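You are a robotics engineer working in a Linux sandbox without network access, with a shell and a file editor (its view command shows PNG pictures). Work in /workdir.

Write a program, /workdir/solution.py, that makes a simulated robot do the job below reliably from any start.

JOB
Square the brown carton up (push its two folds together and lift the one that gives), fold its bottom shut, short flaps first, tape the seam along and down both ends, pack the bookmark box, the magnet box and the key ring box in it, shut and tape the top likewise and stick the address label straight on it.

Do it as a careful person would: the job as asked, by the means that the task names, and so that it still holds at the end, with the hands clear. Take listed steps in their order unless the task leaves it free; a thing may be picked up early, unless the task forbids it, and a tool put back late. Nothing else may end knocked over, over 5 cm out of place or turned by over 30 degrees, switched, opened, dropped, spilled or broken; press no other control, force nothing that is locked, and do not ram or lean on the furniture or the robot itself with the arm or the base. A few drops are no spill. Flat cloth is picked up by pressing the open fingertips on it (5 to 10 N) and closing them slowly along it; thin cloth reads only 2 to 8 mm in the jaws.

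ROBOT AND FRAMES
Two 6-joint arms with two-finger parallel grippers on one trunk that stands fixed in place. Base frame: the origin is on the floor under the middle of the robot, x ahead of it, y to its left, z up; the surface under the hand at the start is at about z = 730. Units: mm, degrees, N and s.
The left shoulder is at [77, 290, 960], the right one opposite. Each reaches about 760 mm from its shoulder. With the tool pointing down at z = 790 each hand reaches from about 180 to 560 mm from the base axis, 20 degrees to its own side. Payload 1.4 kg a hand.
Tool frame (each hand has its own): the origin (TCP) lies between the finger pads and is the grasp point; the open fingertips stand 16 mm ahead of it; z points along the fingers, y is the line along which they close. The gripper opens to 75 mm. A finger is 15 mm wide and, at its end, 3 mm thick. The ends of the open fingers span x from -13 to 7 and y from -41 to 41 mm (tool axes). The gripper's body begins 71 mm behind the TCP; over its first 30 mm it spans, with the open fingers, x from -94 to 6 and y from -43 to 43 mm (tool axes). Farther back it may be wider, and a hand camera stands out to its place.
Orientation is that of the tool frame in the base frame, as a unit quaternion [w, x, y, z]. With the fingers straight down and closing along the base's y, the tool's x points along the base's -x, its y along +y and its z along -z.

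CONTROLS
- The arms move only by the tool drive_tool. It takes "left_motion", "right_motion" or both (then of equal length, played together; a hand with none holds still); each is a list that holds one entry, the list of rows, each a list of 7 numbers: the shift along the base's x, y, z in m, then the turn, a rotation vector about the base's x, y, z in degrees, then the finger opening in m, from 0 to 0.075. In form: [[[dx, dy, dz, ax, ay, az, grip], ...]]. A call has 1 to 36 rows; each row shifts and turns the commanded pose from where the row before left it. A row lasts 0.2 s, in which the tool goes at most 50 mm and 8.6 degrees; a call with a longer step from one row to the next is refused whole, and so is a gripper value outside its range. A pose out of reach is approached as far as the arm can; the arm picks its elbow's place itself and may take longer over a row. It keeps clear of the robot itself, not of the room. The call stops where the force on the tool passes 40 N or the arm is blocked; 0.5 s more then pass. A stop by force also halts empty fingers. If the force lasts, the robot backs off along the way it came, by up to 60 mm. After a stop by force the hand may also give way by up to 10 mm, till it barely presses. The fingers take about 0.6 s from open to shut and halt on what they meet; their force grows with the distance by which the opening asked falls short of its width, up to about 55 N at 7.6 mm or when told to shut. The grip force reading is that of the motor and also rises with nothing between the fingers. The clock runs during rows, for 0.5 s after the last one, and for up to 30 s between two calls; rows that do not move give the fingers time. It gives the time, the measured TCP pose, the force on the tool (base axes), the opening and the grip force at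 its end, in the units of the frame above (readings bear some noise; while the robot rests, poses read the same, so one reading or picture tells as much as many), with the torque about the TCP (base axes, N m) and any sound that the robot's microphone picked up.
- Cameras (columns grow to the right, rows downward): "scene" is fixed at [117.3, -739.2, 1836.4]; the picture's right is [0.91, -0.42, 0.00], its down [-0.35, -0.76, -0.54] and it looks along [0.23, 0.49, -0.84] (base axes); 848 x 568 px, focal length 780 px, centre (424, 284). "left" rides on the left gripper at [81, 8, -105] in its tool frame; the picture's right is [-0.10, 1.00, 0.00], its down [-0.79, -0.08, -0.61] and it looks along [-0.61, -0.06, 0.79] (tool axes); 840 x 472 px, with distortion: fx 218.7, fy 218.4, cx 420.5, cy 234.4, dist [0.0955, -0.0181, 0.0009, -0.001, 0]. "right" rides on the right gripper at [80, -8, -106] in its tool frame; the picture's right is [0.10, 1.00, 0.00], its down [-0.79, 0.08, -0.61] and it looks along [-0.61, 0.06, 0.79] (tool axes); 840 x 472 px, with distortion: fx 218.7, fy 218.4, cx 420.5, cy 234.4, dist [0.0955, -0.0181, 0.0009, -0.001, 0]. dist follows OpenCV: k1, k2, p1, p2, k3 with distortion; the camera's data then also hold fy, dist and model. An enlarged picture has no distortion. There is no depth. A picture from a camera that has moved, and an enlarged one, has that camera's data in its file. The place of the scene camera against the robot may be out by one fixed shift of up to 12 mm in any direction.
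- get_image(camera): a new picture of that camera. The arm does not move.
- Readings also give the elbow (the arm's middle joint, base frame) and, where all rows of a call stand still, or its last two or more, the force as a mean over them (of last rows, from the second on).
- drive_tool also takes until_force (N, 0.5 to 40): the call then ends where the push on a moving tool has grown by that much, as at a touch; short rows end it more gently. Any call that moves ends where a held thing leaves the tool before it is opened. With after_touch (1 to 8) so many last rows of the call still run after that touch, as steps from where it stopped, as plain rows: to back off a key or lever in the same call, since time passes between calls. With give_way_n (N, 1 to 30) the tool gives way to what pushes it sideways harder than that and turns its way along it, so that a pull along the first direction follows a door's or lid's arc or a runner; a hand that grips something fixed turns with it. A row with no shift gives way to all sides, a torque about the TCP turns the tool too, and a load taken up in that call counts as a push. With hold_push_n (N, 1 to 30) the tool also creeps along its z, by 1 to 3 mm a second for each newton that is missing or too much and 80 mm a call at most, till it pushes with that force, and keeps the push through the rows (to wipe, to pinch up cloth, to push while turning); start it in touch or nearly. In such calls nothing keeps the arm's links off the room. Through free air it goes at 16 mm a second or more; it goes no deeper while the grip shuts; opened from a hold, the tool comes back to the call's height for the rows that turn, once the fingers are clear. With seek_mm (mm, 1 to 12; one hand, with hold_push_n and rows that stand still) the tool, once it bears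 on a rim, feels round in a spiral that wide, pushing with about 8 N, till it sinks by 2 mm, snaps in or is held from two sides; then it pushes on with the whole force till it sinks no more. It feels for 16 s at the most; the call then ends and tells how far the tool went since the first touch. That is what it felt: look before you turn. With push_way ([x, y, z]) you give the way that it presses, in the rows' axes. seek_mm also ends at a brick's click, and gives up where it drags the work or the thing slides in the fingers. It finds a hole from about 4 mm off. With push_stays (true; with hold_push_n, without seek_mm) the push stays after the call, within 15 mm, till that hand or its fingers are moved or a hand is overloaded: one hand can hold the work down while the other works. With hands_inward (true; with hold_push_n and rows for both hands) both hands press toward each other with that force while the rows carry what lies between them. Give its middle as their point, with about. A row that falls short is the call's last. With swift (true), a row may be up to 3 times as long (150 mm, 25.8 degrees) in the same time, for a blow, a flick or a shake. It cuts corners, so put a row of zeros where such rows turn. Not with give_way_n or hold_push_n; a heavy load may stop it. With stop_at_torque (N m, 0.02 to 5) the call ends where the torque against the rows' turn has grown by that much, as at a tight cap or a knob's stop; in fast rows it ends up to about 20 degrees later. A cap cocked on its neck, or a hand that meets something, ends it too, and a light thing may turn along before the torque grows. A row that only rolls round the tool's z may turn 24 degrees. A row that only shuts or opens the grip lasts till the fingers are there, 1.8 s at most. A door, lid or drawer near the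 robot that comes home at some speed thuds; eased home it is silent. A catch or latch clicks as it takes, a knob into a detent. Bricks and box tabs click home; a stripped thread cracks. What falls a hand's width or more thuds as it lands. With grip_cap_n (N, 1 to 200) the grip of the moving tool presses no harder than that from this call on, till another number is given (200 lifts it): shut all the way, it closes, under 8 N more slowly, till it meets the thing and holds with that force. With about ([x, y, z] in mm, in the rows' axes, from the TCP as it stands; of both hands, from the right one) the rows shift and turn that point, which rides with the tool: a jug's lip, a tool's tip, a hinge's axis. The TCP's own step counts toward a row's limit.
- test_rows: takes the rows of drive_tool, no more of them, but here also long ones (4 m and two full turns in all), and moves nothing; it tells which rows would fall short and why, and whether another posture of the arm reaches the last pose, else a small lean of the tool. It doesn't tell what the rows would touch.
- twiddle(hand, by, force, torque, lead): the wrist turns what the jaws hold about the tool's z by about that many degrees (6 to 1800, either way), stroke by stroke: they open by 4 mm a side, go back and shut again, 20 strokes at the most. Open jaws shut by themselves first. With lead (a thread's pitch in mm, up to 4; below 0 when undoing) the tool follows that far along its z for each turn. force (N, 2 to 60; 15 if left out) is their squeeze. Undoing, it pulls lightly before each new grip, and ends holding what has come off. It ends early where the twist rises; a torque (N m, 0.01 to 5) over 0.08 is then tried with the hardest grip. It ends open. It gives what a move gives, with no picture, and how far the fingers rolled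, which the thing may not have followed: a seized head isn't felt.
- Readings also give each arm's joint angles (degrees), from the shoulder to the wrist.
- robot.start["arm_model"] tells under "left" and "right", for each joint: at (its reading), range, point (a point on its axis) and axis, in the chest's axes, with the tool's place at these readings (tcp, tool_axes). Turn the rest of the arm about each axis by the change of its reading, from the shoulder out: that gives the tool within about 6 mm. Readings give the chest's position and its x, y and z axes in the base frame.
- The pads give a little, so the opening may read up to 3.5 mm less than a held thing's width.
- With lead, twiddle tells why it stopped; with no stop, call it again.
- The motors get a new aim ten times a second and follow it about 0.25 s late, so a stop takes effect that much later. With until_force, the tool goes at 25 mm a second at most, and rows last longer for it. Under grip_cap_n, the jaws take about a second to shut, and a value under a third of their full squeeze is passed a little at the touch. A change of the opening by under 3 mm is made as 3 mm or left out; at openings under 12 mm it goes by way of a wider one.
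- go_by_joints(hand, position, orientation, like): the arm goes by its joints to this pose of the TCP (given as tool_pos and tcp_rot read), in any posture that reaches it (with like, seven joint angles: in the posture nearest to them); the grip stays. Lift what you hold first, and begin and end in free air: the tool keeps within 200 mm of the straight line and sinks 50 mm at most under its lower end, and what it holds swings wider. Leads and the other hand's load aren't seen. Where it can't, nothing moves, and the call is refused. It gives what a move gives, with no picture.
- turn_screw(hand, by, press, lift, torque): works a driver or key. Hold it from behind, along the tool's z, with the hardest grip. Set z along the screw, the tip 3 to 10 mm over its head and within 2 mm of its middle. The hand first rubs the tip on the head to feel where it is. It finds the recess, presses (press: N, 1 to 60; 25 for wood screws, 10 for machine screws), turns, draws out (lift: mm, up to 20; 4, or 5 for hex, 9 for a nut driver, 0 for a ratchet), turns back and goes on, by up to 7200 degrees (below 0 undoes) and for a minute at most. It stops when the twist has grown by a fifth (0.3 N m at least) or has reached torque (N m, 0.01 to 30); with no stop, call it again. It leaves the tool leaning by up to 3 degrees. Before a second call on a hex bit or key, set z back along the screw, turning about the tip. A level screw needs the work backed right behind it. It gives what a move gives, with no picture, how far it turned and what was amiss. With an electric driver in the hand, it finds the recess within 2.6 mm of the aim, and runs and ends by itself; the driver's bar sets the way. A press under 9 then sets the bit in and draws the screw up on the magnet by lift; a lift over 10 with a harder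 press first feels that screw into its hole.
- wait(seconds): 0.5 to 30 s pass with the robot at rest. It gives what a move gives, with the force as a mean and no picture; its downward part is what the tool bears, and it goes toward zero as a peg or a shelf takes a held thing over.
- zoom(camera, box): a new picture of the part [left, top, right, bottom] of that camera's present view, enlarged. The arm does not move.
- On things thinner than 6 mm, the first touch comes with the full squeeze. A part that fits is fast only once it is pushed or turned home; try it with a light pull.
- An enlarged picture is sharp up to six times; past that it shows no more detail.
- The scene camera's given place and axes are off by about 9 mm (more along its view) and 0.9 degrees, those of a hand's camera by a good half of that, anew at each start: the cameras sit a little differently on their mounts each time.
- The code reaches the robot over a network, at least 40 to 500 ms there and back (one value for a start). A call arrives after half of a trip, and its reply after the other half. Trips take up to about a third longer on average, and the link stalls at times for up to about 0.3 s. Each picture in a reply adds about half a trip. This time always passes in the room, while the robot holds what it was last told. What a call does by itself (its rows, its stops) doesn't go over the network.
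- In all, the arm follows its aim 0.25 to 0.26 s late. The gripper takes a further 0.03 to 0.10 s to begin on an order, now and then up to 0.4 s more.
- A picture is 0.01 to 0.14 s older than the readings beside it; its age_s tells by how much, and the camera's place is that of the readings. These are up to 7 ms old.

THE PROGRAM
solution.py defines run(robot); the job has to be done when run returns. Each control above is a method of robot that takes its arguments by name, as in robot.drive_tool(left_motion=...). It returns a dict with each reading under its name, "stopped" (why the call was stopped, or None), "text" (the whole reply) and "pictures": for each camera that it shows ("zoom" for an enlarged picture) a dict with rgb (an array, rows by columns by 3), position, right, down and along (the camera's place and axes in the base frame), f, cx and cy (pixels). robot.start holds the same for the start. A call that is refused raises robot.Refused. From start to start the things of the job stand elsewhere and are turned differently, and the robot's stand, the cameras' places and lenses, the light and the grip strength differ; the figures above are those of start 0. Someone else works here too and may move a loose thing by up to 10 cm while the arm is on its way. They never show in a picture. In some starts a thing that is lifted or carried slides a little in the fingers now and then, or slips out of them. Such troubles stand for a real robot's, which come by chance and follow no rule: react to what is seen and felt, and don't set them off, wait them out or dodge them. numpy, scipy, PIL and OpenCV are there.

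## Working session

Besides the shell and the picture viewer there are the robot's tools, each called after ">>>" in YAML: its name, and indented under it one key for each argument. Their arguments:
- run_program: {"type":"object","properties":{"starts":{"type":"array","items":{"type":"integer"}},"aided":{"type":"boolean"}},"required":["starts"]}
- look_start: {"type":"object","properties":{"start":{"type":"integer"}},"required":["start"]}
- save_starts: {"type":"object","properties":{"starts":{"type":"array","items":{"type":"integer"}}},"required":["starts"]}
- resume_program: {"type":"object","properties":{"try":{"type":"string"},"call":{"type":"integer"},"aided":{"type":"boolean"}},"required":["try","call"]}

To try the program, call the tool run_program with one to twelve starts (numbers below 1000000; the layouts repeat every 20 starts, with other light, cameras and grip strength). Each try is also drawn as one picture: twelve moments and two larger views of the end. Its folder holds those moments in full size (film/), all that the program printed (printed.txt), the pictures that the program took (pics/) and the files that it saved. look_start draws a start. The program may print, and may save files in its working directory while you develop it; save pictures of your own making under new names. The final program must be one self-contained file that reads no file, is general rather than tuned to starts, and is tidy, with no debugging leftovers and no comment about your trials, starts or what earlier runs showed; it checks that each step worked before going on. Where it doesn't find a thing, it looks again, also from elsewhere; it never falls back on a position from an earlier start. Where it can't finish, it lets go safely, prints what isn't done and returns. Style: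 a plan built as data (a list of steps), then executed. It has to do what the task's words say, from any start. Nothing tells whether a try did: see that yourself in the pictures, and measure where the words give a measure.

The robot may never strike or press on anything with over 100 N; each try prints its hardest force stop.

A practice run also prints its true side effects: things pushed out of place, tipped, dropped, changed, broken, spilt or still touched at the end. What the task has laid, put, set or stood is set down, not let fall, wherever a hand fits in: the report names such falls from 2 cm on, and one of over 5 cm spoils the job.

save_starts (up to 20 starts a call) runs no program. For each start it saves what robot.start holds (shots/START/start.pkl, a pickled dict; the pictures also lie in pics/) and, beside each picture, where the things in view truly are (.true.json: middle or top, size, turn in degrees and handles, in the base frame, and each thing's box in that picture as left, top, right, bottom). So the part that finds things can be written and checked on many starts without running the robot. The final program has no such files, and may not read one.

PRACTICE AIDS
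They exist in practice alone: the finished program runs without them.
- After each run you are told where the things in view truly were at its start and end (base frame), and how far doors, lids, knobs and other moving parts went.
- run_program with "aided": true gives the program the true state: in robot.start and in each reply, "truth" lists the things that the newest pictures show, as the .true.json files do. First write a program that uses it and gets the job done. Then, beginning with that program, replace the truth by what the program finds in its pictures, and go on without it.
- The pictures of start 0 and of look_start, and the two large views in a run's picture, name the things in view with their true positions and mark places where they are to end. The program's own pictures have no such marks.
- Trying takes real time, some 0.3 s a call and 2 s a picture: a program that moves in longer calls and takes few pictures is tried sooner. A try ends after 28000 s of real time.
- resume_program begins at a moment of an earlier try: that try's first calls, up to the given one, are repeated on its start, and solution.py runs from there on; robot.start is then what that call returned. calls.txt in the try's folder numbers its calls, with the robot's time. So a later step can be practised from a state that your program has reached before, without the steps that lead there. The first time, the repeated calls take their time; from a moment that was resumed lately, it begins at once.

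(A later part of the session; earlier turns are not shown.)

```bash
cd /workdir/dev; cat > lz.py <<'E'
from off import *
import re
for d in sorted(glob.glob('/workdir/runs/10[345]_*')):
    r=os.path.basename(d); L=open(d+'/log.txt').read()
    if '== 21' not in L: continue
    L=L[L.index('== 21'):]; L=L[:re.search(r'_label(:\d+)?/g L',L).start()]
    p=int(re.findall(r'see label p(\d+)',L)[-1]); o=obj(r,f'fit{p:03d}'); t=o['fit'].thing; v=shots(r,[p]); T=v[0].truth['address label']; c=vec(*T['centre'])
    out=[]
    for names in (('x','y','yaw'),('x','y','z','yaw'),('x','y','z','yaw','pitch'),('x','y','z','yaw','pitch','roll')):
        f=refine(t,v,ROBOT_BODY,names); e=(f.thing.at(-38,0,0)-(c+rz(t.yaw)@vec(-38,0,0)))@rz(t.yaw)
        out.append(f'{e.round(1)} {turn_of(t.rotation.T@f.thing.rotation).round(1) if len(names)>5 else ""}')
    print(r,((v[0].centre-c)@rz(t.yaw)).round(),*out)
E
python3 lz.py
```

```text
PRINT 103_start103 [-224.   -7.   61.] [ 3.  -3.2  0. ]  [ 5.  -3.4 -0.9]  [ 7.  -3.7 -1.5]  [ 6.9 -3.7 -1.5] [ 0.2 -0.6  0.3]
PRINT 103_start109 [-231.   35.   82.] [-3.3  2.   0. ]  [-5.9  2.3  1.2]  [-4.8  2.2  0.8]  [-4.7  2.3  0.7] [-0.2 -0.5  0.1]
PRINT 103_start118 [-218.   36.   63.] [-6.1  2.   0. ]  [-5.2  1.6 -0.4]  [-3.3  1.  -1.2]  [-3.6  0.9 -1.1] [ 0.2 -0.5  0.8]
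PRINT 103_start84 [-224.   34.   62.] [-6.7  3.3  0. ]  [-4.5  3.2 -0.7]  [-4.2  3.  -0.9]  [-4.3  3.  -0.9] [ 0.2 -0.2  0.2]
PRINT 103_start85 [-202.   49.   90.] [-4.   3.2  0. ]  [-5.1  3.4  0.7]  [-4.3  3.3  0.2]  [-4.8  3.3  0.4] [ 0.3 -0.3  0.2]
PRINT 103_start86 [-180.  117.   81.] [-5.7  2.1  0. ]  [-5.9  2.3  0.2]  [-5.4  1.9 -0.2]  [-5.3  2.  -0.2] [ 0.  -0.2  0.1]
PRINT 103_start88 [-153. -133.   62.] [-2.3 -5.4  0. ]  [-1.5 -4.6 -0.4]  [-1.5 -4.7 -0.5]  [-1.4 -4.7 -0.5] [ 0.  -0.1 -0. ]
PRINT 104_start120 [-209.   87.   81.] [-11.6   6.4   0. ]  [-8.   5.2 -1.9]  [-9.3  5.6 -1.2]  [-9.3  5.8 -1.1] [ 0.2  0.3 -0.3]
PRINT 104_start122 [-206.   25.   79.] [-5.3 -5.6  0. ]  [-3.9 -5.8 -0.7]  [-3.3 -6.  -1. ]  [-3.5 -6.1 -0.8] [ 0.3 -0.4  0.4]
PRINT 104_start127 [-220.   21.   61.] [-9.7 -2.3  0. ]  [-5.7 -3.3 -1.5]  [-5.4 -3.5 -1.6]  [-5.3 -3.4 -1.8] [-0.4 -0.1  0.9]
PRINT 104_start130 [-127.  165.   75.] [-4.1  0.8  0. ]  [-4.   0.7 -0.1]  [-5.2  2.5  1. ]  [-5.1  2.5  0.9] [ 0.   0.4 -0.7]
PRINT 104_start131 [-122.  153.   77.] [-5.4  1.1  0. ]  [-3.1 -3.  -2.7]  [-4.5 -0.9 -1.2]  [-4.9 -0.3 -0.8] [ 0.2  0.8 -1.1]
PRINT 104_start132 [-204.  -77.   60.] [-10.8   0.6   0. ]  [-6.4  1.9 -1.8]  [-6.2  1.9 -1.9]  [-7.3  1.5 -1.5] [-0.1 -0.   0.2]
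PRINT 104_start133 [-124.  161.   80.] [-2.  -2.5  0. ]  [-1.1 -4.  -0.8]  [-1.5 -3.5 -0.5]  [-2.  -2.6  0. ] [ 0.2  0.3 -0.3]
PRINT 104_start134 [-227.   31.   83.] [-6.4  0.4  0. ]  [-7.9  0.6  0.8]  [-6.5  0.4  0.2]  [-6.2  0.5  0. ] [-0.4 -0.4  0.1]
PRINT 105_start136 [-227.   43.   78.] [-8.7  3.6  0. ]  [-3.7  3.3 -2.1]  [-3.5  3.2 -2.2]  [-3.2  3.1 -2.3] [-0.1 -0.4 -0.7]
PRINT 105_start137 [-130.  175.   60.] [-2.9  6.2  0. ]  [-0.9  3.3 -1.2]  [-0.4  2.3 -1.6]  [-3.3  7.   0.3] [ 0.9  0.3 -0. ]
PRINT 105_start139 [-223.  -40.   67.] [-8.3  3.3  0. ]  [-7.7  3.4 -0.2]  [-6.4  3.5 -0.8]  [-6.2  3.6 -0.9] [ 0.1 -0.5 -0.1]
PRINT 105_start141 [-233.   41.   71.] [-9.  -0.7  0. ]  [-8.6 -0.8 -0.4]  [-7.3 -1.1 -0.7]  [-7.1 -1.  -0.8] [-0.2 -0.4  0.1]
PRINT 105_start142 [-130.  167.   59.] [-6.7  2.3  0. ]  [-5.7  0.8 -0.7]  [-6.3  1.7 -0.3]  [-7.4  3.4  0.5] [ 0.4  0.3 -0.4]
PRINT 105_start144 [-126.  173.   54.] [-0.1  0.   0. ]  [-2.4  4.6  1.6]  [-2.1  4.   1.3]  [-3.8  6.5  2.4] [ 0.5  0.2 -0.1]
PRINT 105_start149 [-231.   42.   75.] [-7.1  2.9  0. ]  [-8.1  3.1  0.6]  [-7.3  2.9  0.3]  [-7.5  3.   0.4] [ 0.  -0.3  0.1]
PRINT 105_start155 [-215.  -45.   84.] [-6.3 -2.7  0. ]  [-5.8 -2.7 -0.3]  [-5.1 -2.7 -0.8]  [-4.9 -2.5 -0.9] [ 0.1 -0.4  0.1]
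```

```bash
cd /workdir/runs/105_start144; ls | grep -v pkl; sed -n '725,733p' calls.txt | cut -c1-400; ls film; grep -E '^#72[4-9]|^#73[0-2]' log.txt | cut -c1-330
```

```text
calls.txt
film
film.png
log.txt
pics
printed.txt
solution.py
725 1422.0 s drive_tool
726 1423.0 s drive_tool
727 1424.2 s drive_tool
728 1426.0 s wait
729 1429.1 s drive_tool
730 1429.5 s get_image
731 1431.5 s drive_tool
732 1436.8 s drive_tool
733 1440.8 s drive_tool
00_0s.png
01_47s.png
02_104s.png
03_186s.png
04_259s.png
05_358s.png
06_555s.png
07_764s.png
08_948s.png
09_1110s.png
10_1368s.png
11_1539s.png
#724 reach_label:3345/m L[514,59,806] F[-1,0,1] g26 
#725 reach_label:3346/s L[513,60,805] F[-1,0,0] g26 
#726 reach_label:3346/s L[512,58,803] F[-1,0,0] g26 
#727 peel_label:3352/g L[517,59,816] F[0,0,-1] g0  >> stopped in row 1 (left hand): the force on the tool passed its limit at 43 N (the readings are from after the 
#728 free_hands:3476 
#729 view_from:1693/t R[343,-165,990] F[-1,0,-1] g75 
#731 peel_label:3352/g L[516,57,813] F[-4,2,3] g0 
#732 peel_label:3353/m L[388,26,868] F[1,0,0] g0 
```

```bash
cd /workdir/dev; cat > pl.py <<'E'

def _rd(tag):
    r = SPY[0].r; a = RIG[0][LEFT].here()
    log(tag, 'tip', a.point.round(1), 'z', a.rotation[:, 2].round(3).tolist(), 'x', a.rotation[:, 0].round(3).tolist(), 'F', r['left_contact_force'], 'T', r['left_torque'], 'gap', r['left_finger_gap'], r['left_finger_force'])
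def peel_label(job):
    rig, f = job.rig, job.things[FEEDER]
    log(job.hold)
    p = label_pinch(f, job.hold).point
    for e in ((-10, -170, 45), (-40, -170, 70), (-60, -170, 100)):
        try:
            v = job.view_from(RIGHT, p + f.rotation @ vec(*e), p); break
        except Trouble as t: log(t)
    c = v.pixels(p[None])[0]; box = [int(c[0] - 105), int(c[1] - 59), int(c[0] + 105), int(c[1] + 59)]
    def shot(n): cv2.imwrite(f'z{n}.png', SPY[0].rb.zoom(camera='right', box=box)['pictures']['zoom']['rgb'][..., ::-1])
    _rd('open'); shot(0)
    try:
        rig.grip([LEFT], 0.0)
    except Trouble as t: log(t)
    _rd('shut'); shot(1)
    for k, aim in enumerate(peeling(f, job.hold)):
        rig.move({LEFT: aim}, speed=8); _rd('peel')
        if k < 2: shot(2 + k)
def lay_label(job): log(sight_label(job))
E
./bld from=105_start144:21 stop=21 tries=1 pl.py
```

```text
resume 105_start144 708
```

>>> resume_program:
  try: "105_start144"
  call: 708
  aided: true

```text
start 144: the program ran to its end; ended at 1440 s after 30 calls; force stops 0; side effects: order label is still touched; picture: runs/106_start144/film.png
truly, at the start (base frame, mm): brown carton middle [379.0, -208.0, 732.0], turned -102.0 degrees; bookmark box middle [258.0, 106.0, 742.0], turned -116.0 degrees; brown carton inside top [336.0, -199.0, 813.0], turned -102.0 degrees; magnet box middle [443.0, 44.0, 746.0], turned 67.0 degrees; key ring box middle [224.0, -41.0, 744.0], turned 67.0 degrees; address label middle [553.0, 64.0, 805.0], turned -77.0 degrees; chipboard gift tag middle [240.0, 540.0, 761.0], turned -7.0 degrees; brown carton left bottom flap middle [300.0, -161.0, 738.0], turned to 0.0 degrees (shut 90.0, open 0.0); brown carton left wall middle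 [386.0, -179.0, 738.0], turned to 2.0 degrees (shut 90.0, open 0.0); brown carton front bottom flap middle [290.0, -189.0, 732.0], turned to 0.0 degrees (shut 90.0, open 0.0); kitchen scale tare button middle [265.0, 624.0, 779.0], slid to -0.0 (shut 0.0, open 2.0); brown carton back bottom flap middle [256.0, -345.0, 741.0], turned to 0.0 degrees (shut 90.0, open 0.0); brown carton back wall middle [345.0, -365.0, 741.0], turned to 178.0 degrees (shut 90.0, open 0.0); brown carton left top flap middle [471.0, -197.0, 738.0], turned to 0.0 degrees (shut 90.0, open 0.0); brown carton front top flap middle [468.0, -228.0, 732.0], turned to 0.0 degrees (shut 90.0, open 0.0); brown carton right bottom flap middle [254.0, -376.0, 735.0], turned to -0.0 degrees (shut 90.0, open 0.0)
truly, at the end (base frame, mm): brown carton middle [460.0, -83.0, 782.0], turned -47.0 degrees; address label middle [421.0, 34.0, 842.0], turned -76.0 degrees; brown carton left top flap middle [355.0, -87.0, 829.0], turned to 90.0 degrees (shut 90.0, open 0.0); brown carton front top flap middle [430.0, -110.0, 833.0], turned to 90.3 degrees (shut 90.0, open 0.0); brown carton left wall middle [326.0, -59.0, 782.0], turned to 87.6 degrees (shut 90.0, open 0.0); label feeder middle [579.0, 70.0, 767.0], turned -76.0 degrees; brown carton front bottom flap middle [430.0, -110.0, 732.0], turned to 90.0 degrees (shut 90.0, open 0.0); brown carton left bottom flap middle [355.0, -87.0, 735.0], turned to 89.7 degrees (shut 90.0, open 0.0); brown carton right top flap middle [449.0, -194.0, 829.0], turned to 90.0 degrees (shut 90.0, open 0.0); brown carton back top flap middle [374.0, -171.0, 833.0], turned to 90.0 degrees (shut 90.0, open 0.0); brown carton right wall middle [478.0, -223.0, 782.0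], turned to 87.6 degrees (shut 90.0, open 0.0); brown carton back wall middle [344.0, -198.0, 782.0], turned to 92.4 degrees (shut 90.0, open 0.0); leaflet middle [637.0, -408.0, 863.0], turned -87.0 degrees
truly, parts that move: brown carton left bottom flap turns from 90 (shut) to 0 (open) degrees: 0 at the start, -0.5 to 134.1 on the way, 89.7 at the end; brown carton left wall turns from 90 (shut) to 0 (open) degrees: 2 at the start, 2 to 132 on the way, 87.6 at the end; brown carton front bottom flap turns from 90 (shut) to 0 (open) degrees: 0 at the start, -0.7 to 90.3 on the way, 90 at the end; kitchen scale tare button slides from 0 (shut) to 2 (open) mm: -0 at the start, -0 to -0 on the way, -0 at the end; brown carton back bottom flap turns from 90 (shut) to 0 (open) degrees: 0 at the start, -8.6 to 90.3 on the way, 90 at the end; brown carton back wall turns from 90 (shut) to 0 (open) degrees: 178 at the start, 48 to 178 on the way, 92.4 at the end; brown carton left top flap turns from 90 (shut) to 0 (open) degrees: 0 at the start, -1.7 to 134.2 on the way, 90 at the end; brown carton front top flap turns from 90 (shut) to 0 (open) degrees: 0 at the start, -4.7 to 90.3 on the way, 90.3 at the end
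```

```bash
cd /workdir/runs/106_start144; grep -vE '^#' log.txt | cut -c1-260; python3 -c "
import cv2,numpy as np
I=[cv2.resize(cv2.imread(f'z{k}.png'),(800,450)) for k in range(4)]
cv2.imwrite('/workdir/w/a.png',np.vstack([np.hstack(I[:2]),np.hstack(I[2:])]))"
```

```text
== 21 stick the label on
  see label p1 m1.00/384 [551,66,805] y13 err[-2,2,0] 0.5 
  see carton p2 m0.84/1328 [400,-140,783] y43 err[-2,0,1]~1 sh92 fl[90,90,90,90] 
  see label p3 m0.97/384 [552,67,805] y13 err[-1,3,0] 0.2 
Hold(skew=-36, side=1, dip=30, slope=27, aside=0)
open tip [508.3  57.1 802.8] z [0.814, -0.414, -0.407] x [0.311, 0.903, -0.296] F [0.5, 0.3, -0.6] T [-0.04, -0.01, 0.0] gap 26.5 0.1
shut tip [512.7  56.6 815.4] z [0.833, -0.406, -0.377] x [0.318, 0.907, -0.274] F [-8.6, 1.4, 7.8] T [0.46, 0.0, 0.01] gap 0.2 56.2
peel tip [491.4  52.3 812.5] z [0.822, -0.413, -0.393] x [0.318, 0.904, -0.285] F [-0.5, 0.6, -0.1] T [0.0, -0.02, 0.02] gap 0.2 56.7
peel tip [449.2  43.5 815.5] z [0.81, -0.412, -0.417] x [0.318, 0.906, -0.277] F [-0.3, -0.4, -1.1] T [0.04, 0.03, -0.02] gap 0.2 56.0
peel tip [410.5  34.  838.8] z [0.811, -0.419, -0.407] x [0.325, 0.903, -0.283] F [0.9, 1.6, -1.2] T [-0.03, 0.01, 0.0] gap 0.2 56.6
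peel tip [386.2  28.7 873.6] z [0.812, -0.419, -0.405] x [0.326, 0.903, -0.279] F [0.3, 0.7, -0.6] T [-0.05, -0.05, 0.0] gap 0.2 55.9
Hold(skew=-36, side=1, dip=30, slope=27, aside=0)
== 21 done call 734 cpu 2
PRINT The carton is packed, taped shut and labelled.
```

View /workdir/w/a.png

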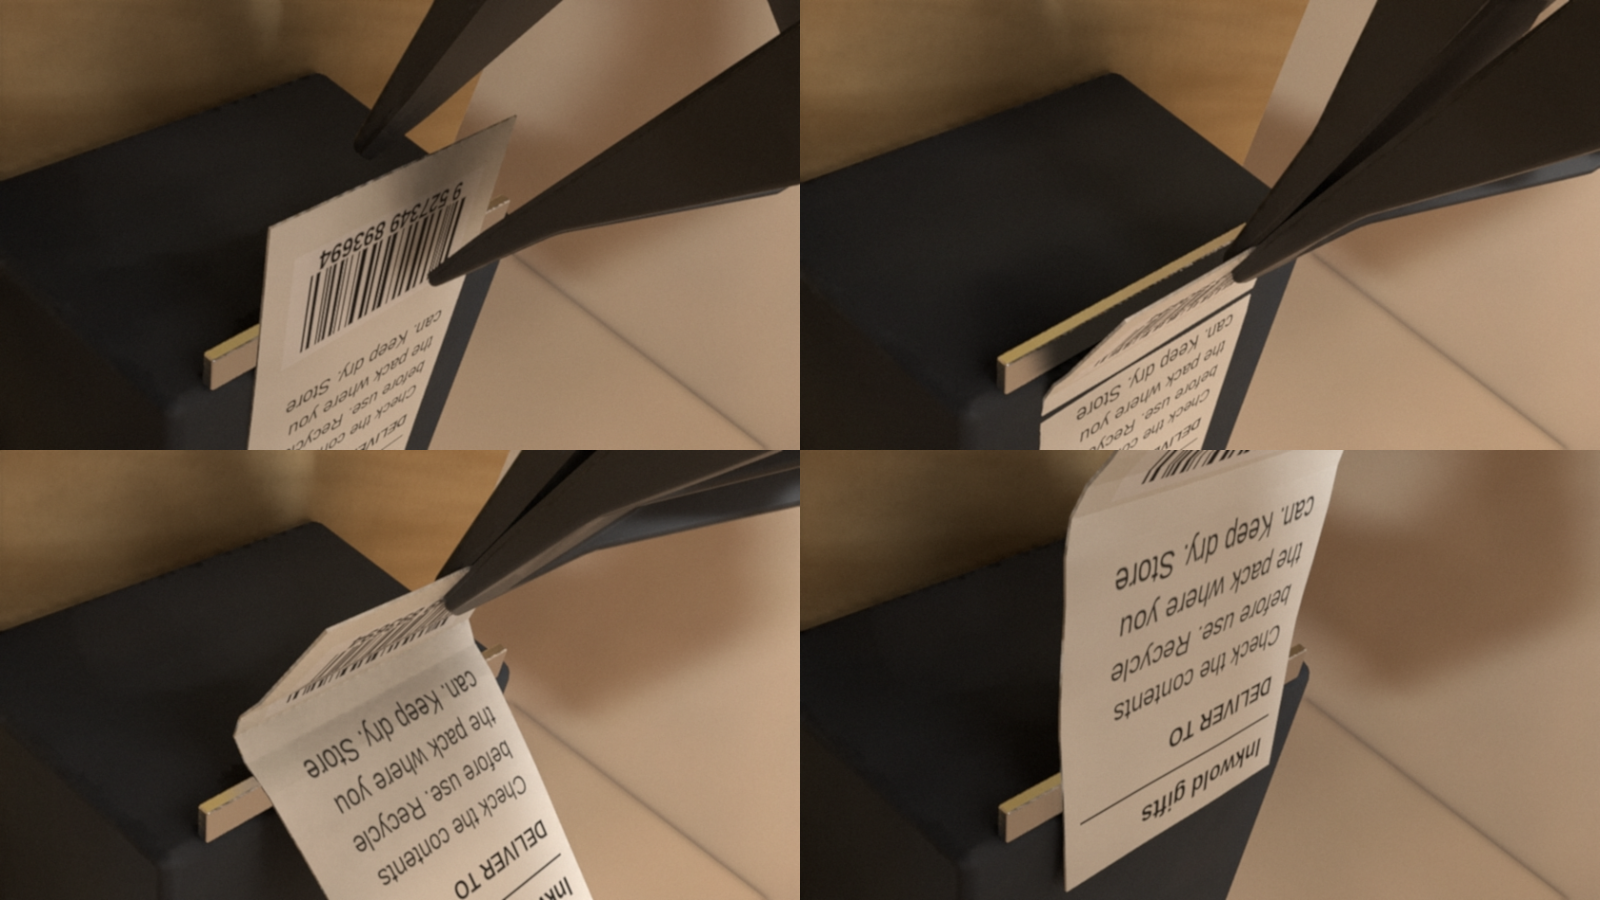

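```bash
cd /workdir/dev; sed -n '/^class Aim/,/^def tip_at/p' ../fin/b_rig.py | head -60; python3 - <<'E'
from ed import sub
sub('m','''def peeling(feeder, hold):
    aim = label_pinch(feeder, hold).gripping(0.0)
    return [aim.moved(feeder.rotation @ (-back, 0, up)) for back, up in ((20, 5), (60, 15), (100, 35), (125, 70))]
''','''def peeling(feeder, hold):
    """The way off the feeder. It begins with the rise of the label's end, which the shutting fingers bend up."""
    (c, s), lever = cos_sin(hold.dip), free_length(hold) - LABEL_STUCK
    aim = label_pinch(feeder, hold).gripping(0.0).moved(feeder.rotation @ (lever * (1 - c), 0, lever * s))
    return [aim.moved(feeder.rotation @ (-back, 0, up)) for back, up in ((0, 0), (20, 0), (60, 8), (100, 28), (125, 62))]
''')
sub('m','''LABEL_ACROSS = 38''','''LABEL_STUCK = 75  # so much of its length lies fast on the feeder
LABEL_ACROSS = 38''')
sub('m','''    job.rig.grip([LEFT], 0.0)
    job.rig.move(*({LEFT: aim} for aim in peeling(job.things[FEEDER], job.hold)), speed=8)
''','''    shut, *way = peeling(job.things[FEEDER], job.hold)
    job.rig.move({LEFT: shut.gripping(job.rig[LEFT].aim.grip)}, speed=5, loose=True)
    job.rig.grip([LEFT], 0.0)
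    job.rig.move(*({LEFT: aim} for aim in way), speed=8)
''')
s=open('pl.py').read()
s=s.replace('''    _rd('open'); shot(0)
''','''    _rd('open'); shut, *way = peeling(f, job.hold)
    rig.move({LEFT: shut.gripping(rig[LEFT].aim.grip)}, speed=5, loose=True); _rd('raised'); shot(0)
''').replace("enumerate(peeling(f, job.hold))","enumerate(way)")
open('pl.py','w').write(s)
E
./bld from=105_start144:21 stop=21 tries=1 pl.py
```

```text
class Aim:
    """Where a hand is to be, and with what force it is to push there at a point of the tool."""
    tcp: np.ndarray
    rotation: np.ndarray
    grip: float
    push: np.ndarray = field(default_factory=NO_PUSH.copy)
    at: np.ndarray = field(default_factory=TIP.copy)

    @property
    def point(self):
        return self.tcp + self.rotation @ self.at

    def moved(self, shift):
        return replace(self, tcp=self.tcp + shift, push=NO_PUSH)

    def up(self, height):
        return self.moved(height * UP)

    def back(self, length):
        return self.moved(-length * self.rotation[:, 2])

    def gripping(self, grip):
        return replace(self, grip=grip)

    def pushing(self, force):
        return replace(self, push=np.asarray(force, float))

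    def toward(self, other, share):
        def mix(a, b):
            return a + (b - a) * share
        rotation = spin(turn_of(other.rotation @ self.rotation.T) * share) @ self.rotation
        return Aim(mix(self.tcp, other.tcp), rotation, other.grip, mix(self.push, other.push), mix(self.at, other.at))


def tip_at(point, rotation, grip=0.0, at=TIP):
resume 105_start144 708
```

>>> resume_program:
  try: "105_start144"
  call: 708
  aided: true

```text
start 144: the program ran to its end; ended at 1440 s after 30 calls; force stops 0; side effects: order label is still touched; picture: runs/107_start144/film.png
truly, at the start (base frame, mm): brown carton middle [379.0, -208.0, 732.0], turned -102.0 degrees; bookmark box middle [258.0, 106.0, 742.0], turned -116.0 degrees; brown carton inside top [336.0, -199.0, 813.0], turned -102.0 degrees; magnet box middle [443.0, 44.0, 746.0], turned 67.0 degrees; key ring box middle [224.0, -41.0, 744.0], turned 67.0 degrees; address label middle [553.0, 64.0, 805.0], turned -77.0 degrees; chipboard gift tag middle [240.0, 540.0, 761.0], turned -7.0 degrees; brown carton left bottom flap middle [300.0, -161.0, 738.0], turned to 0.0 degrees (shut 90.0, open 0.0); brown carton left wall middle [386.0, -179.0, 738.0], turned to 2.0 degrees (shut 90.0, open 0.0); brown carton front bottom flap middle [290.0, -189.0, 732.0], turned to 0.0 degrees (shut 90.0, open 0.0); kitchen scale tare button middle [265.0, 624.0, 779.0], slid to -0.0 (shut 0.0, open 2.0); brown carton back bottom flap middle [256.0, -345.0, 741.0], turned to 0.0 degrees (shut 90.0, open 0.0); brown carton back wall middle [345.0, -365.0, 741.0], turned to 178.0 degrees (shut 90.0, open 0.0); brown carton left top flap middle [471.0, -197.0, 738.0], turned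 to 0.0 degrees (shut 90.0, open 0.0); brown carton front top flap middle [468.0, -228.0, 732.0], turned to 0.0 degrees (shut 90.0, open 0.0); brown carton right bottom flap middle [254.0, -376.0, 735.0], turned to -0.0 degrees (shut 90.0, open 0.0)
truly, at the end (base frame, mm): brown carton middle [460.0, -83.0, 782.0], turned -47.0 degrees; address label middle [422.0, 34.0, 847.0], turned -77.0 degrees; brown carton left top flap middle [355.0, -87.0, 829.0], turned to 90.0 degrees (shut 90.0, open 0.0); brown carton front top flap middle [430.0, -110.0, 833.0], turned to 90.3 degrees (shut 90.0, open 0.0); brown carton left wall middle [326.0, -59.0, 782.0], turned to 87.6 degrees (shut 90.0, open 0.0); label feeder middle [579.0, 70.0, 767.0], turned -77.0 degrees; brown carton right top flap middle [449.0, -194.0, 829.0], turned to 90.0 degrees (shut 90.0, open 0.0); brown carton back top flap middle [374.0, -171.0, 833.0], turned to 90.0 degrees (shut 90.0, open 0.0); brown carton right wall middle [478.0, -223.0, 782.0], turned to 87.6 degrees (shut 90.0, open 0.0); brown carton back wall middle [344.0, -198.0, 782.0], turned to 92.4 degrees (shut 90.0, open 0.0); leaflet middle [637.0, -408.0, 863.0], turned -87.0 degrees
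truly, parts that move: brown carton left bottom flap turns from 90 (shut) to 0 (open) degrees: 0 at the start, 0 to 0 on the way, 0 at the end; brown carton left wall turns from 90 (shut) to 0 (open) degrees: 2 at the start, 2 to 87.6 on the way, 87.6 at the end; brown carton front bottom flap turns from 90 (shut) to 0 (open) degrees: 0 at the start, 0 to 0 on the way, 0 at the end; kitchen scale tare button slides from 0 (shut) to 2 (open) mm: -0 at the start, -0 to -0 on the way, -0 at the end; brown carton back bottom flap turns from 90 (shut) to 0 (open) degrees: 0 at the start, 0 to 0 on the way, 0 at the end; brown carton back wall turns from 90 (shut) to 0 (open) degrees: 178 at the start, 92.4 to 178 on the way, 92.4 at the end; brown carton left top flap turns from 90 (shut) to 0 (open) degrees: 0 at the start, 0 to 90 on the way, 90 at the end; brown carton front top flap turns from 90 (shut) to 0 (open) degrees: 0 at the start, 0 to 90.3 on the way, 90.3 at the end
```

```bash
cd /workdir/runs/107_start144; grep -vE '^#' log.txt | cut -c1-260; python3 -c "
import cv2,numpy as np
I=[cv2.resize(cv2.imread(f'z{k}.png'),(640,360)) for k in range(4)]
cv2.imwrite('/workdir/w/a.png',np.vstack([np.hstack(I[:2]),np.hstack(I[2:])]))"
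```

```text
== 21 stick the label on
  see label p1 m1.00/384 [554,65,805] y13 err[1,1,0] 0.2 
  see carton p2 m0.85/1344 [400,-140,783] y43 err[-2,1,1]~1 sh92 fl[90,90,90,90] 
  see label p3 m1.00/300 [547,65,805] y13 err[-6,1,0] 0.4 
Hold(skew=-36, side=-1, dip=30, slope=27, aside=0)
open tip [506.3  54.4 804.8] z [0.818, -0.409, -0.403] x [-0.308, -0.905, 0.294] F [0.3, 0.8, 0.8] T [0.04, -0.02, -0.02] gap 26.5 0.0
raised tip [509.8  54.9 815.1] z [0.818, -0.408, -0.405] x [-0.305, -0.905, 0.295] F [-0.2, 0.6, -1.0] T [-0.05, -0.04, 0.0] gap 26.5 0.1
shut tip [510.4  55.1 816.9] z [0.82, -0.408, -0.402] x [-0.312, -0.906, 0.285] F [1.3, -0.3, 0.1] T [0.15, 0.04, -0.03] gap 0.2 56.0
peel tip [491.1  50.3 817.3] z [0.82, -0.409, -0.402] x [-0.313, -0.906, 0.284] F [0.9, -0.2, -1.2] T [0.0, -0.03, -0.02] gap 0.2 56.0
peel tip [450.1  41.5 822.2] z [0.812, -0.409, -0.416] x [-0.309, -0.906, 0.289] F [1.0, 1.0, -2.0] T [-0.02, -0.04, -0.01] gap 0.2 55.7
peel tip [410.7  31.4 844.5] z [0.814, -0.411, -0.409] x [-0.315, -0.906, 0.284] F [0.0, 1.1, -0.9] T [-0.03, 0.02, -0.03] gap 0.2 56.6
peel tip [386.7  25.  878.3] z [0.817, -0.41, -0.406] x [-0.312, -0.905, 0.287] F [0.6, -0.4, -1.2] T [0.02, -0.02, -0.03] gap 0.2 56.4
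Hold(skew=-36, side=-1, dip=30, slope=27, aside=0)
== 21 done call 734 cpu 2
PRINT The carton is packed, taped shut and labelled.
```

View /workdir/w/a.png

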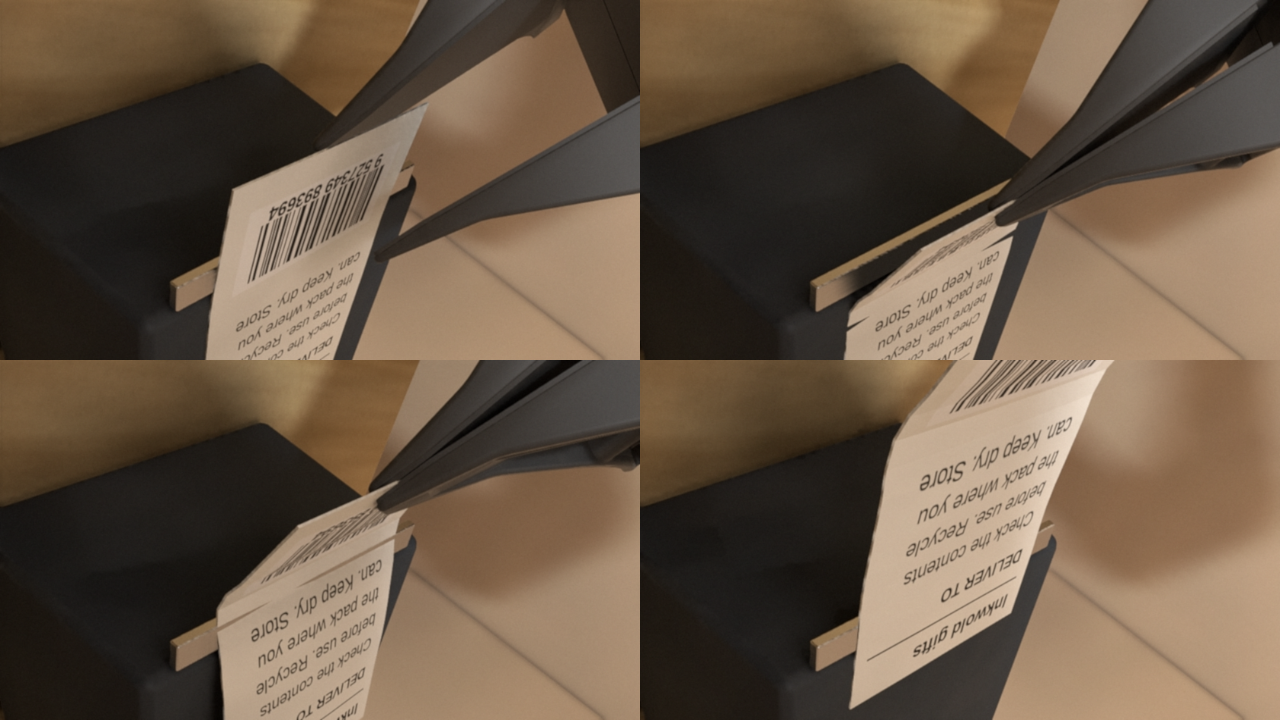

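```bash
cd /workdir/dev; ./bld final; python3 - <<'E'
import ast,re,collections
s=open('/workdir/solution.py').read(); t=ast.parse(s)
words=collections.Counter(re.findall(r'[A-Za-z_][A-Za-z_0-9]*',s))
used=collections.Counter()
for n in ast.walk(t):
    if isinstance(n,ast.Name) and isinstance(n.ctx,ast.Load): used[n.id]+=1
    if isinstance(n,ast.Attribute) and isinstance(n.ctx,ast.Load): used[n.attr]+=1
defs=[]
for n in t.body:
    if isinstance(n,(ast.FunctionDef,ast.ClassDef)): defs.append(n.name)
    if isinstance(n,ast.ClassDef): defs+=[m.name for m in n.body if isinstance(m,ast.FunctionDef) and not m.name.startswith('__')]
    if isinstance(n,ast.Assign): defs+=[x.id for g in n.targets for x in ast.walk(g) if isinstance(x,ast.Name)]
    if isinstance(n,(ast.Import,ast.ImportFrom)): defs+=[a.asname or a.name for a in n.names]
print('unused',[d for d in defs if not used[d]])
top=[n.name for n in t.body if isinstance(n,(ast.FunctionDef,ast.ClassDef))]+[x.id for n in t.body if isinstance(n,ast.Assign) for g in n.targets for x in ast.walk(g) if isinstance(x,ast.Name) and isinstance(x.ctx,ast.Store)]
print('twice',[k for k,v in collections.Counter(top).items() if v>1])
for f in ast.walk(t):
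    if isinstance(f,ast.FunctionDef):
        ld={n.id for n in ast.walk(f) if isinstance(n,ast.Name) and isinstance(n.ctx,ast.Load)}
        st={n.id for n in ast.walk(f) if isinstance(n,ast.Name) and isinstance(n.ctx,ast.Store)}|{a.arg for a in f.args.args}
        u=[x for x in st-ld if x not in('_','self')]
        if u: print(f.name,u)
print('attrs',{n.attr for n in ast.walk(t) if isinstance(n,ast.Attribute) and isinstance(n.ctx,ast.Store) and not used[n.attr]})
print('long',sum(len(l)>130 for l in s.split('\n')),max(map(len,s.split('\n'))))
E
grep -nE -i 'truth|open\(|pickle|trial|debug|earlier|start [0-9]|TODO|imwrite|\.save' ../solution.py; head -30 ../solution.py; A=1 timeout 550 ./D 21 24 2>&1 | tail -22 | cut -c1-160
```

```text
unused ['CLEAR_SIGHT', 'run']
twice []
score ['floor']
attrs {'__doc__'}
long 21 143
"""Makes up a flat carton, packs three boxes in it, tapes it shut and labels it.

The arms first calibrate themselves from what their cameras see. After that every
place is a true place in the base frame (mm, degrees, N), found with the hand cameras.
"""
import itertools
import math
import re
from collections import namedtuple
from contextlib import contextmanager
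from dataclasses import dataclass, field, replace
from functools import cached_property, partial

import cv2
import numpy as np
from scipy import sparse
from scipy.spatial.distance import cdist
from scipy.spatial.transform import Rotation

LEFT, RIGHT = "left", "right"
HANDS = (LEFT, RIGHT)
SIDE = {LEFT: 1, RIGHT: -1}
OTHER = {LEFT: RIGHT, RIGHT: LEFT}
TABLE_Z = 730.0


class Trouble(Exception):
    """A step did not go as it should."""


0 ok 52c 10p 2s
1 ok 52c 10p 1s
2 ok 62c 14p 1s
3 ok 52c 10p 1s
4 ok 52c 10p 1s
5 ok 52c 10p 1s
6 ok 52c 10p 1s
7 ok 52c 10p 1s
8 ok 52c 10p 1s
9 ok 52c 10p 1s
10 ok 52c 10p 1s
11 ok 52c 10p 1s
12 ok 52c 10p 1s
13 ok 52c 10p 1s
14 ok 52c 10p 1s
15 ok 52c 10p 1s
16 ok 52c 10p 1s
17 ok 62c 14p 1s
18 ok 62c 14p 3s
19 ok 52c 10p 1s
```

```bash
cd /workdir/dev; grep -n CLEAR_SIGHT ../fin/*.py; sed -i '/^CLEAR_SIGHT = /d' ../fin/*.py; awk 'length>130 {print FILENAME":"FNR": "$0}' ../fin/*.py | sed 's#../fin/##'; ./bld final
```

```text
../fin/f_job.py:7:CLEAR_SIGHT = ry(-9)[:, 2]  # in the tool frame: the middle of what the camera sees past the fingers
b_rig.py:219:                 self.book(self[hand], line[:played + 1], tracks[hand][reached], stop if not slight or f"{hand} hand" in stop else None)
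b_rig.py:222:                 return self.send({hand: track[reached + 1:] for hand, track in tracks.items()}, **options) if reached + 1 < count else None
e_find.py:199:     points = np.array([[box.at(x * length, y * width, height) for x in np.linspace(-0.85, 0.85, 12)] for y in np.linspace(-0.7, 0.7, 5)])
e_find.py:274:     fits = [locate(shape, views, others, {"x": 112, "y": 112, "yaw": 30}, ["shear"]) for guess in guesses for shape in likely_shapes(guess)]
f_job.py:215:             RIGHT: (((260, -330, 1080), (260, -280, 730)), ((380, -120, 1100), (500, -40, 730)), ((330, -640, 1060), (440, -620, 750)))})
g_clear.py:56:     ways = ([arm.aim.up(18), arm.aim.moved((x, y, 30)), arm.aim.moved((x, y, 55))] for x, y in nearest_first((0, -12, -24), both_ways(12, 2)))
g_clear.py:57:     way = best(ways, lambda aims, floor: job.rig.ease([{hand: aim, "cargo": {hand: arm.cargo}} for aim in aims[1:]], (), floor), 12)[0]
g_clear.py:291:     move, margin = best((move for move in moves if move[2]), lambda move, floor: min(move[3], gun_ease(job, move[0], move[2], floor)),
g_clear.py:335:     for over, stage, turn in itertools.product(dict.fromkeys((FACE_UP, gun.over)), between(gun, ready, 3)[::-1], both_ways(30, 6)[:-1]):
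g_clear.py:346:     places = sorted((resting_gun(vec(x, y, 0), yaw) for x, y, yaw in spots), key=partial(displacement, job.gun_home or job.things[GUN]))
h_open.py:154:     return rz(job.carton.yaw)[:, 1] * job.fold_force * np.interp(shear, (12, 20, 30, 40, 60, 85), (1, 0.85, 0.65, 0.45, 0.25, 0.12))
h_open.py:195:     way = [{LEFT: stop.moved(20 * across).up(8), RIGHT: fold(carton.shear, (0, -25, 0))}, {LEFT: stop, RIGHT: fold(carton.shear + 3, shift)}]
h_open.py:255:     pinches = itertools.product(*(((20, 35), (30, 60), (-30, -60)) if few else ((20, 28, 35, 45), (30, 60, 0), (-45, -30, -65, -15))))
i_fold.py:130:     aim = tip_at(carton.on_flap("near", angle, 66, -72, lift) + 22 * carton.rotation[:, 0], carton.rotation @ leaning(-90, 40), 40.0)
i_fold.py:160:     bring_in_reach(job, place, lambda carton: [{LEFT: long_pinch(carton, "far", carton.flap("far")).back(back)} for back in (0, 70)])
i_fold.py:218:     way = [far_press(carton, angle, 2, np.interp(angle, (55, 68, 90), (0, 4, 7))) for angle in np.linspace(carton.flap("far"), 90, 5)]
i_fold.py:228:     job.rig.move(*({LEFT: long_pinch(carton, "near", max(angle, carton.flap("near")))} for angle in (10, 20, 30, 42, 54, 68, 54, 38)), turn=5)
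k_turn.py:29:     return {hand: best_tool(job, usual, partial(moments, hand), floor) for hand, usual in ((LEFT, (-100, 50, -150)), (RIGHT, (80, 40, 150)))}
k_turn.py:60:         steer(job, between(job.carton, job.carton.placed(target.centre, target.yaw), 1 + int(abs(wrap(target.yaw - job.carton.yaw)) / 35))[0])
k_turn.py:70:     return best((job.carton.placed(job.carton.centre + (x, y, 0), job.carton.yaw) for x, y in shifts), score, min(18, score(target, 0) - 1))[0]
k_turn.py:105:                 *({RIGHT: foot_stop(carton, tool, 20).back(70).toward(receiver(carton, 44, 40), share)} for share in (0, 0.3, 0.5, 0.7))]
```

```bash
cd /workdir/dev; cp ../solution.py /tmp/before.py; python3 - <<'E'
from ed import sub
def brk(m,a,b,ind): sub(m,a+' '+b,a+'\n'+' '*ind+b)
brk('b','line[:played + 1], tracks[hand][reached],','stop if not slight',26)
sub('b','''                return self.send({hand: track[reached + 1:] for hand, track in tracks.items()}, **options) if reached + 1 < count else None''',
'''                return (self.send({hand: track[reached + 1:] for hand, track in tracks.items()}, **options)
                        if reached + 1 < count else None)''')
brk('e','np.linspace(-0.85, 0.85, 12)]','for y in',23)
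brk('e','"yaw": 30}, ["shear"])','for guess in guesses',12)
brk('f','((380, -120, 1100), (500, -40, 730)),','((330, -640',20)
brk('g','arm.aim.moved((x, y, 55))]','for x, y in nearest_first',12)
brk('g','{hand: aim, "cargo": {hand: arm.cargo}} for aim in aims[1:]],','(), floor), 12)[0]',54)
brk('g','best((move for move in moves if move[2]),','lambda move, floor',24)
brk('g','between(gun, ready, 3)[::-1],','both_ways(30, 6)[:-1]',47)
brk('g','for x, y, yaw in spots),','key=partial(displacement, job.gun_home',20)
brk('h','np.interp(shear, (12, 20, 30, 40, 60, 85),','(1, 0.85',64)
brk('h','RIGHT: fold(carton.shear, (0, -25, 0))},','{LEFT: stop, RIGHT',11)
brk('h','(-30, -60)) if few','else ((20, 28',34)
brk('i','+ 22 * carton.rotation[:, 0],','carton.rotation @ leaning(-90, 40)',17)
brk('i','bring_in_reach(job, place,','lambda carton: [{LEFT: long_pinch(carton, "far"',19)
brk('i','(55, 68, 90), (0, 4, 7)))','for angle in',11)
brk('i','max(angle, carton.flap("near")))}','for angle in (10, 20',19)
brk('k','partial(moments, hand), floor)','for hand, usual in',12)
brk('k','job.carton.placed(target.centre, target.yaw),','1 + int(abs',27)
brk('k','for x, y in shifts), score,','min(18, score',16)
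E
./bld final; python3 -c "
import ast
print(ast.dump(ast.parse(open('/tmp/before.py').read()))==ast.dump(ast.parse(open('/workdir/solution.py').read())))"; awk 'length>130' ../solution.py | wc -l
```

```text
True
1
```

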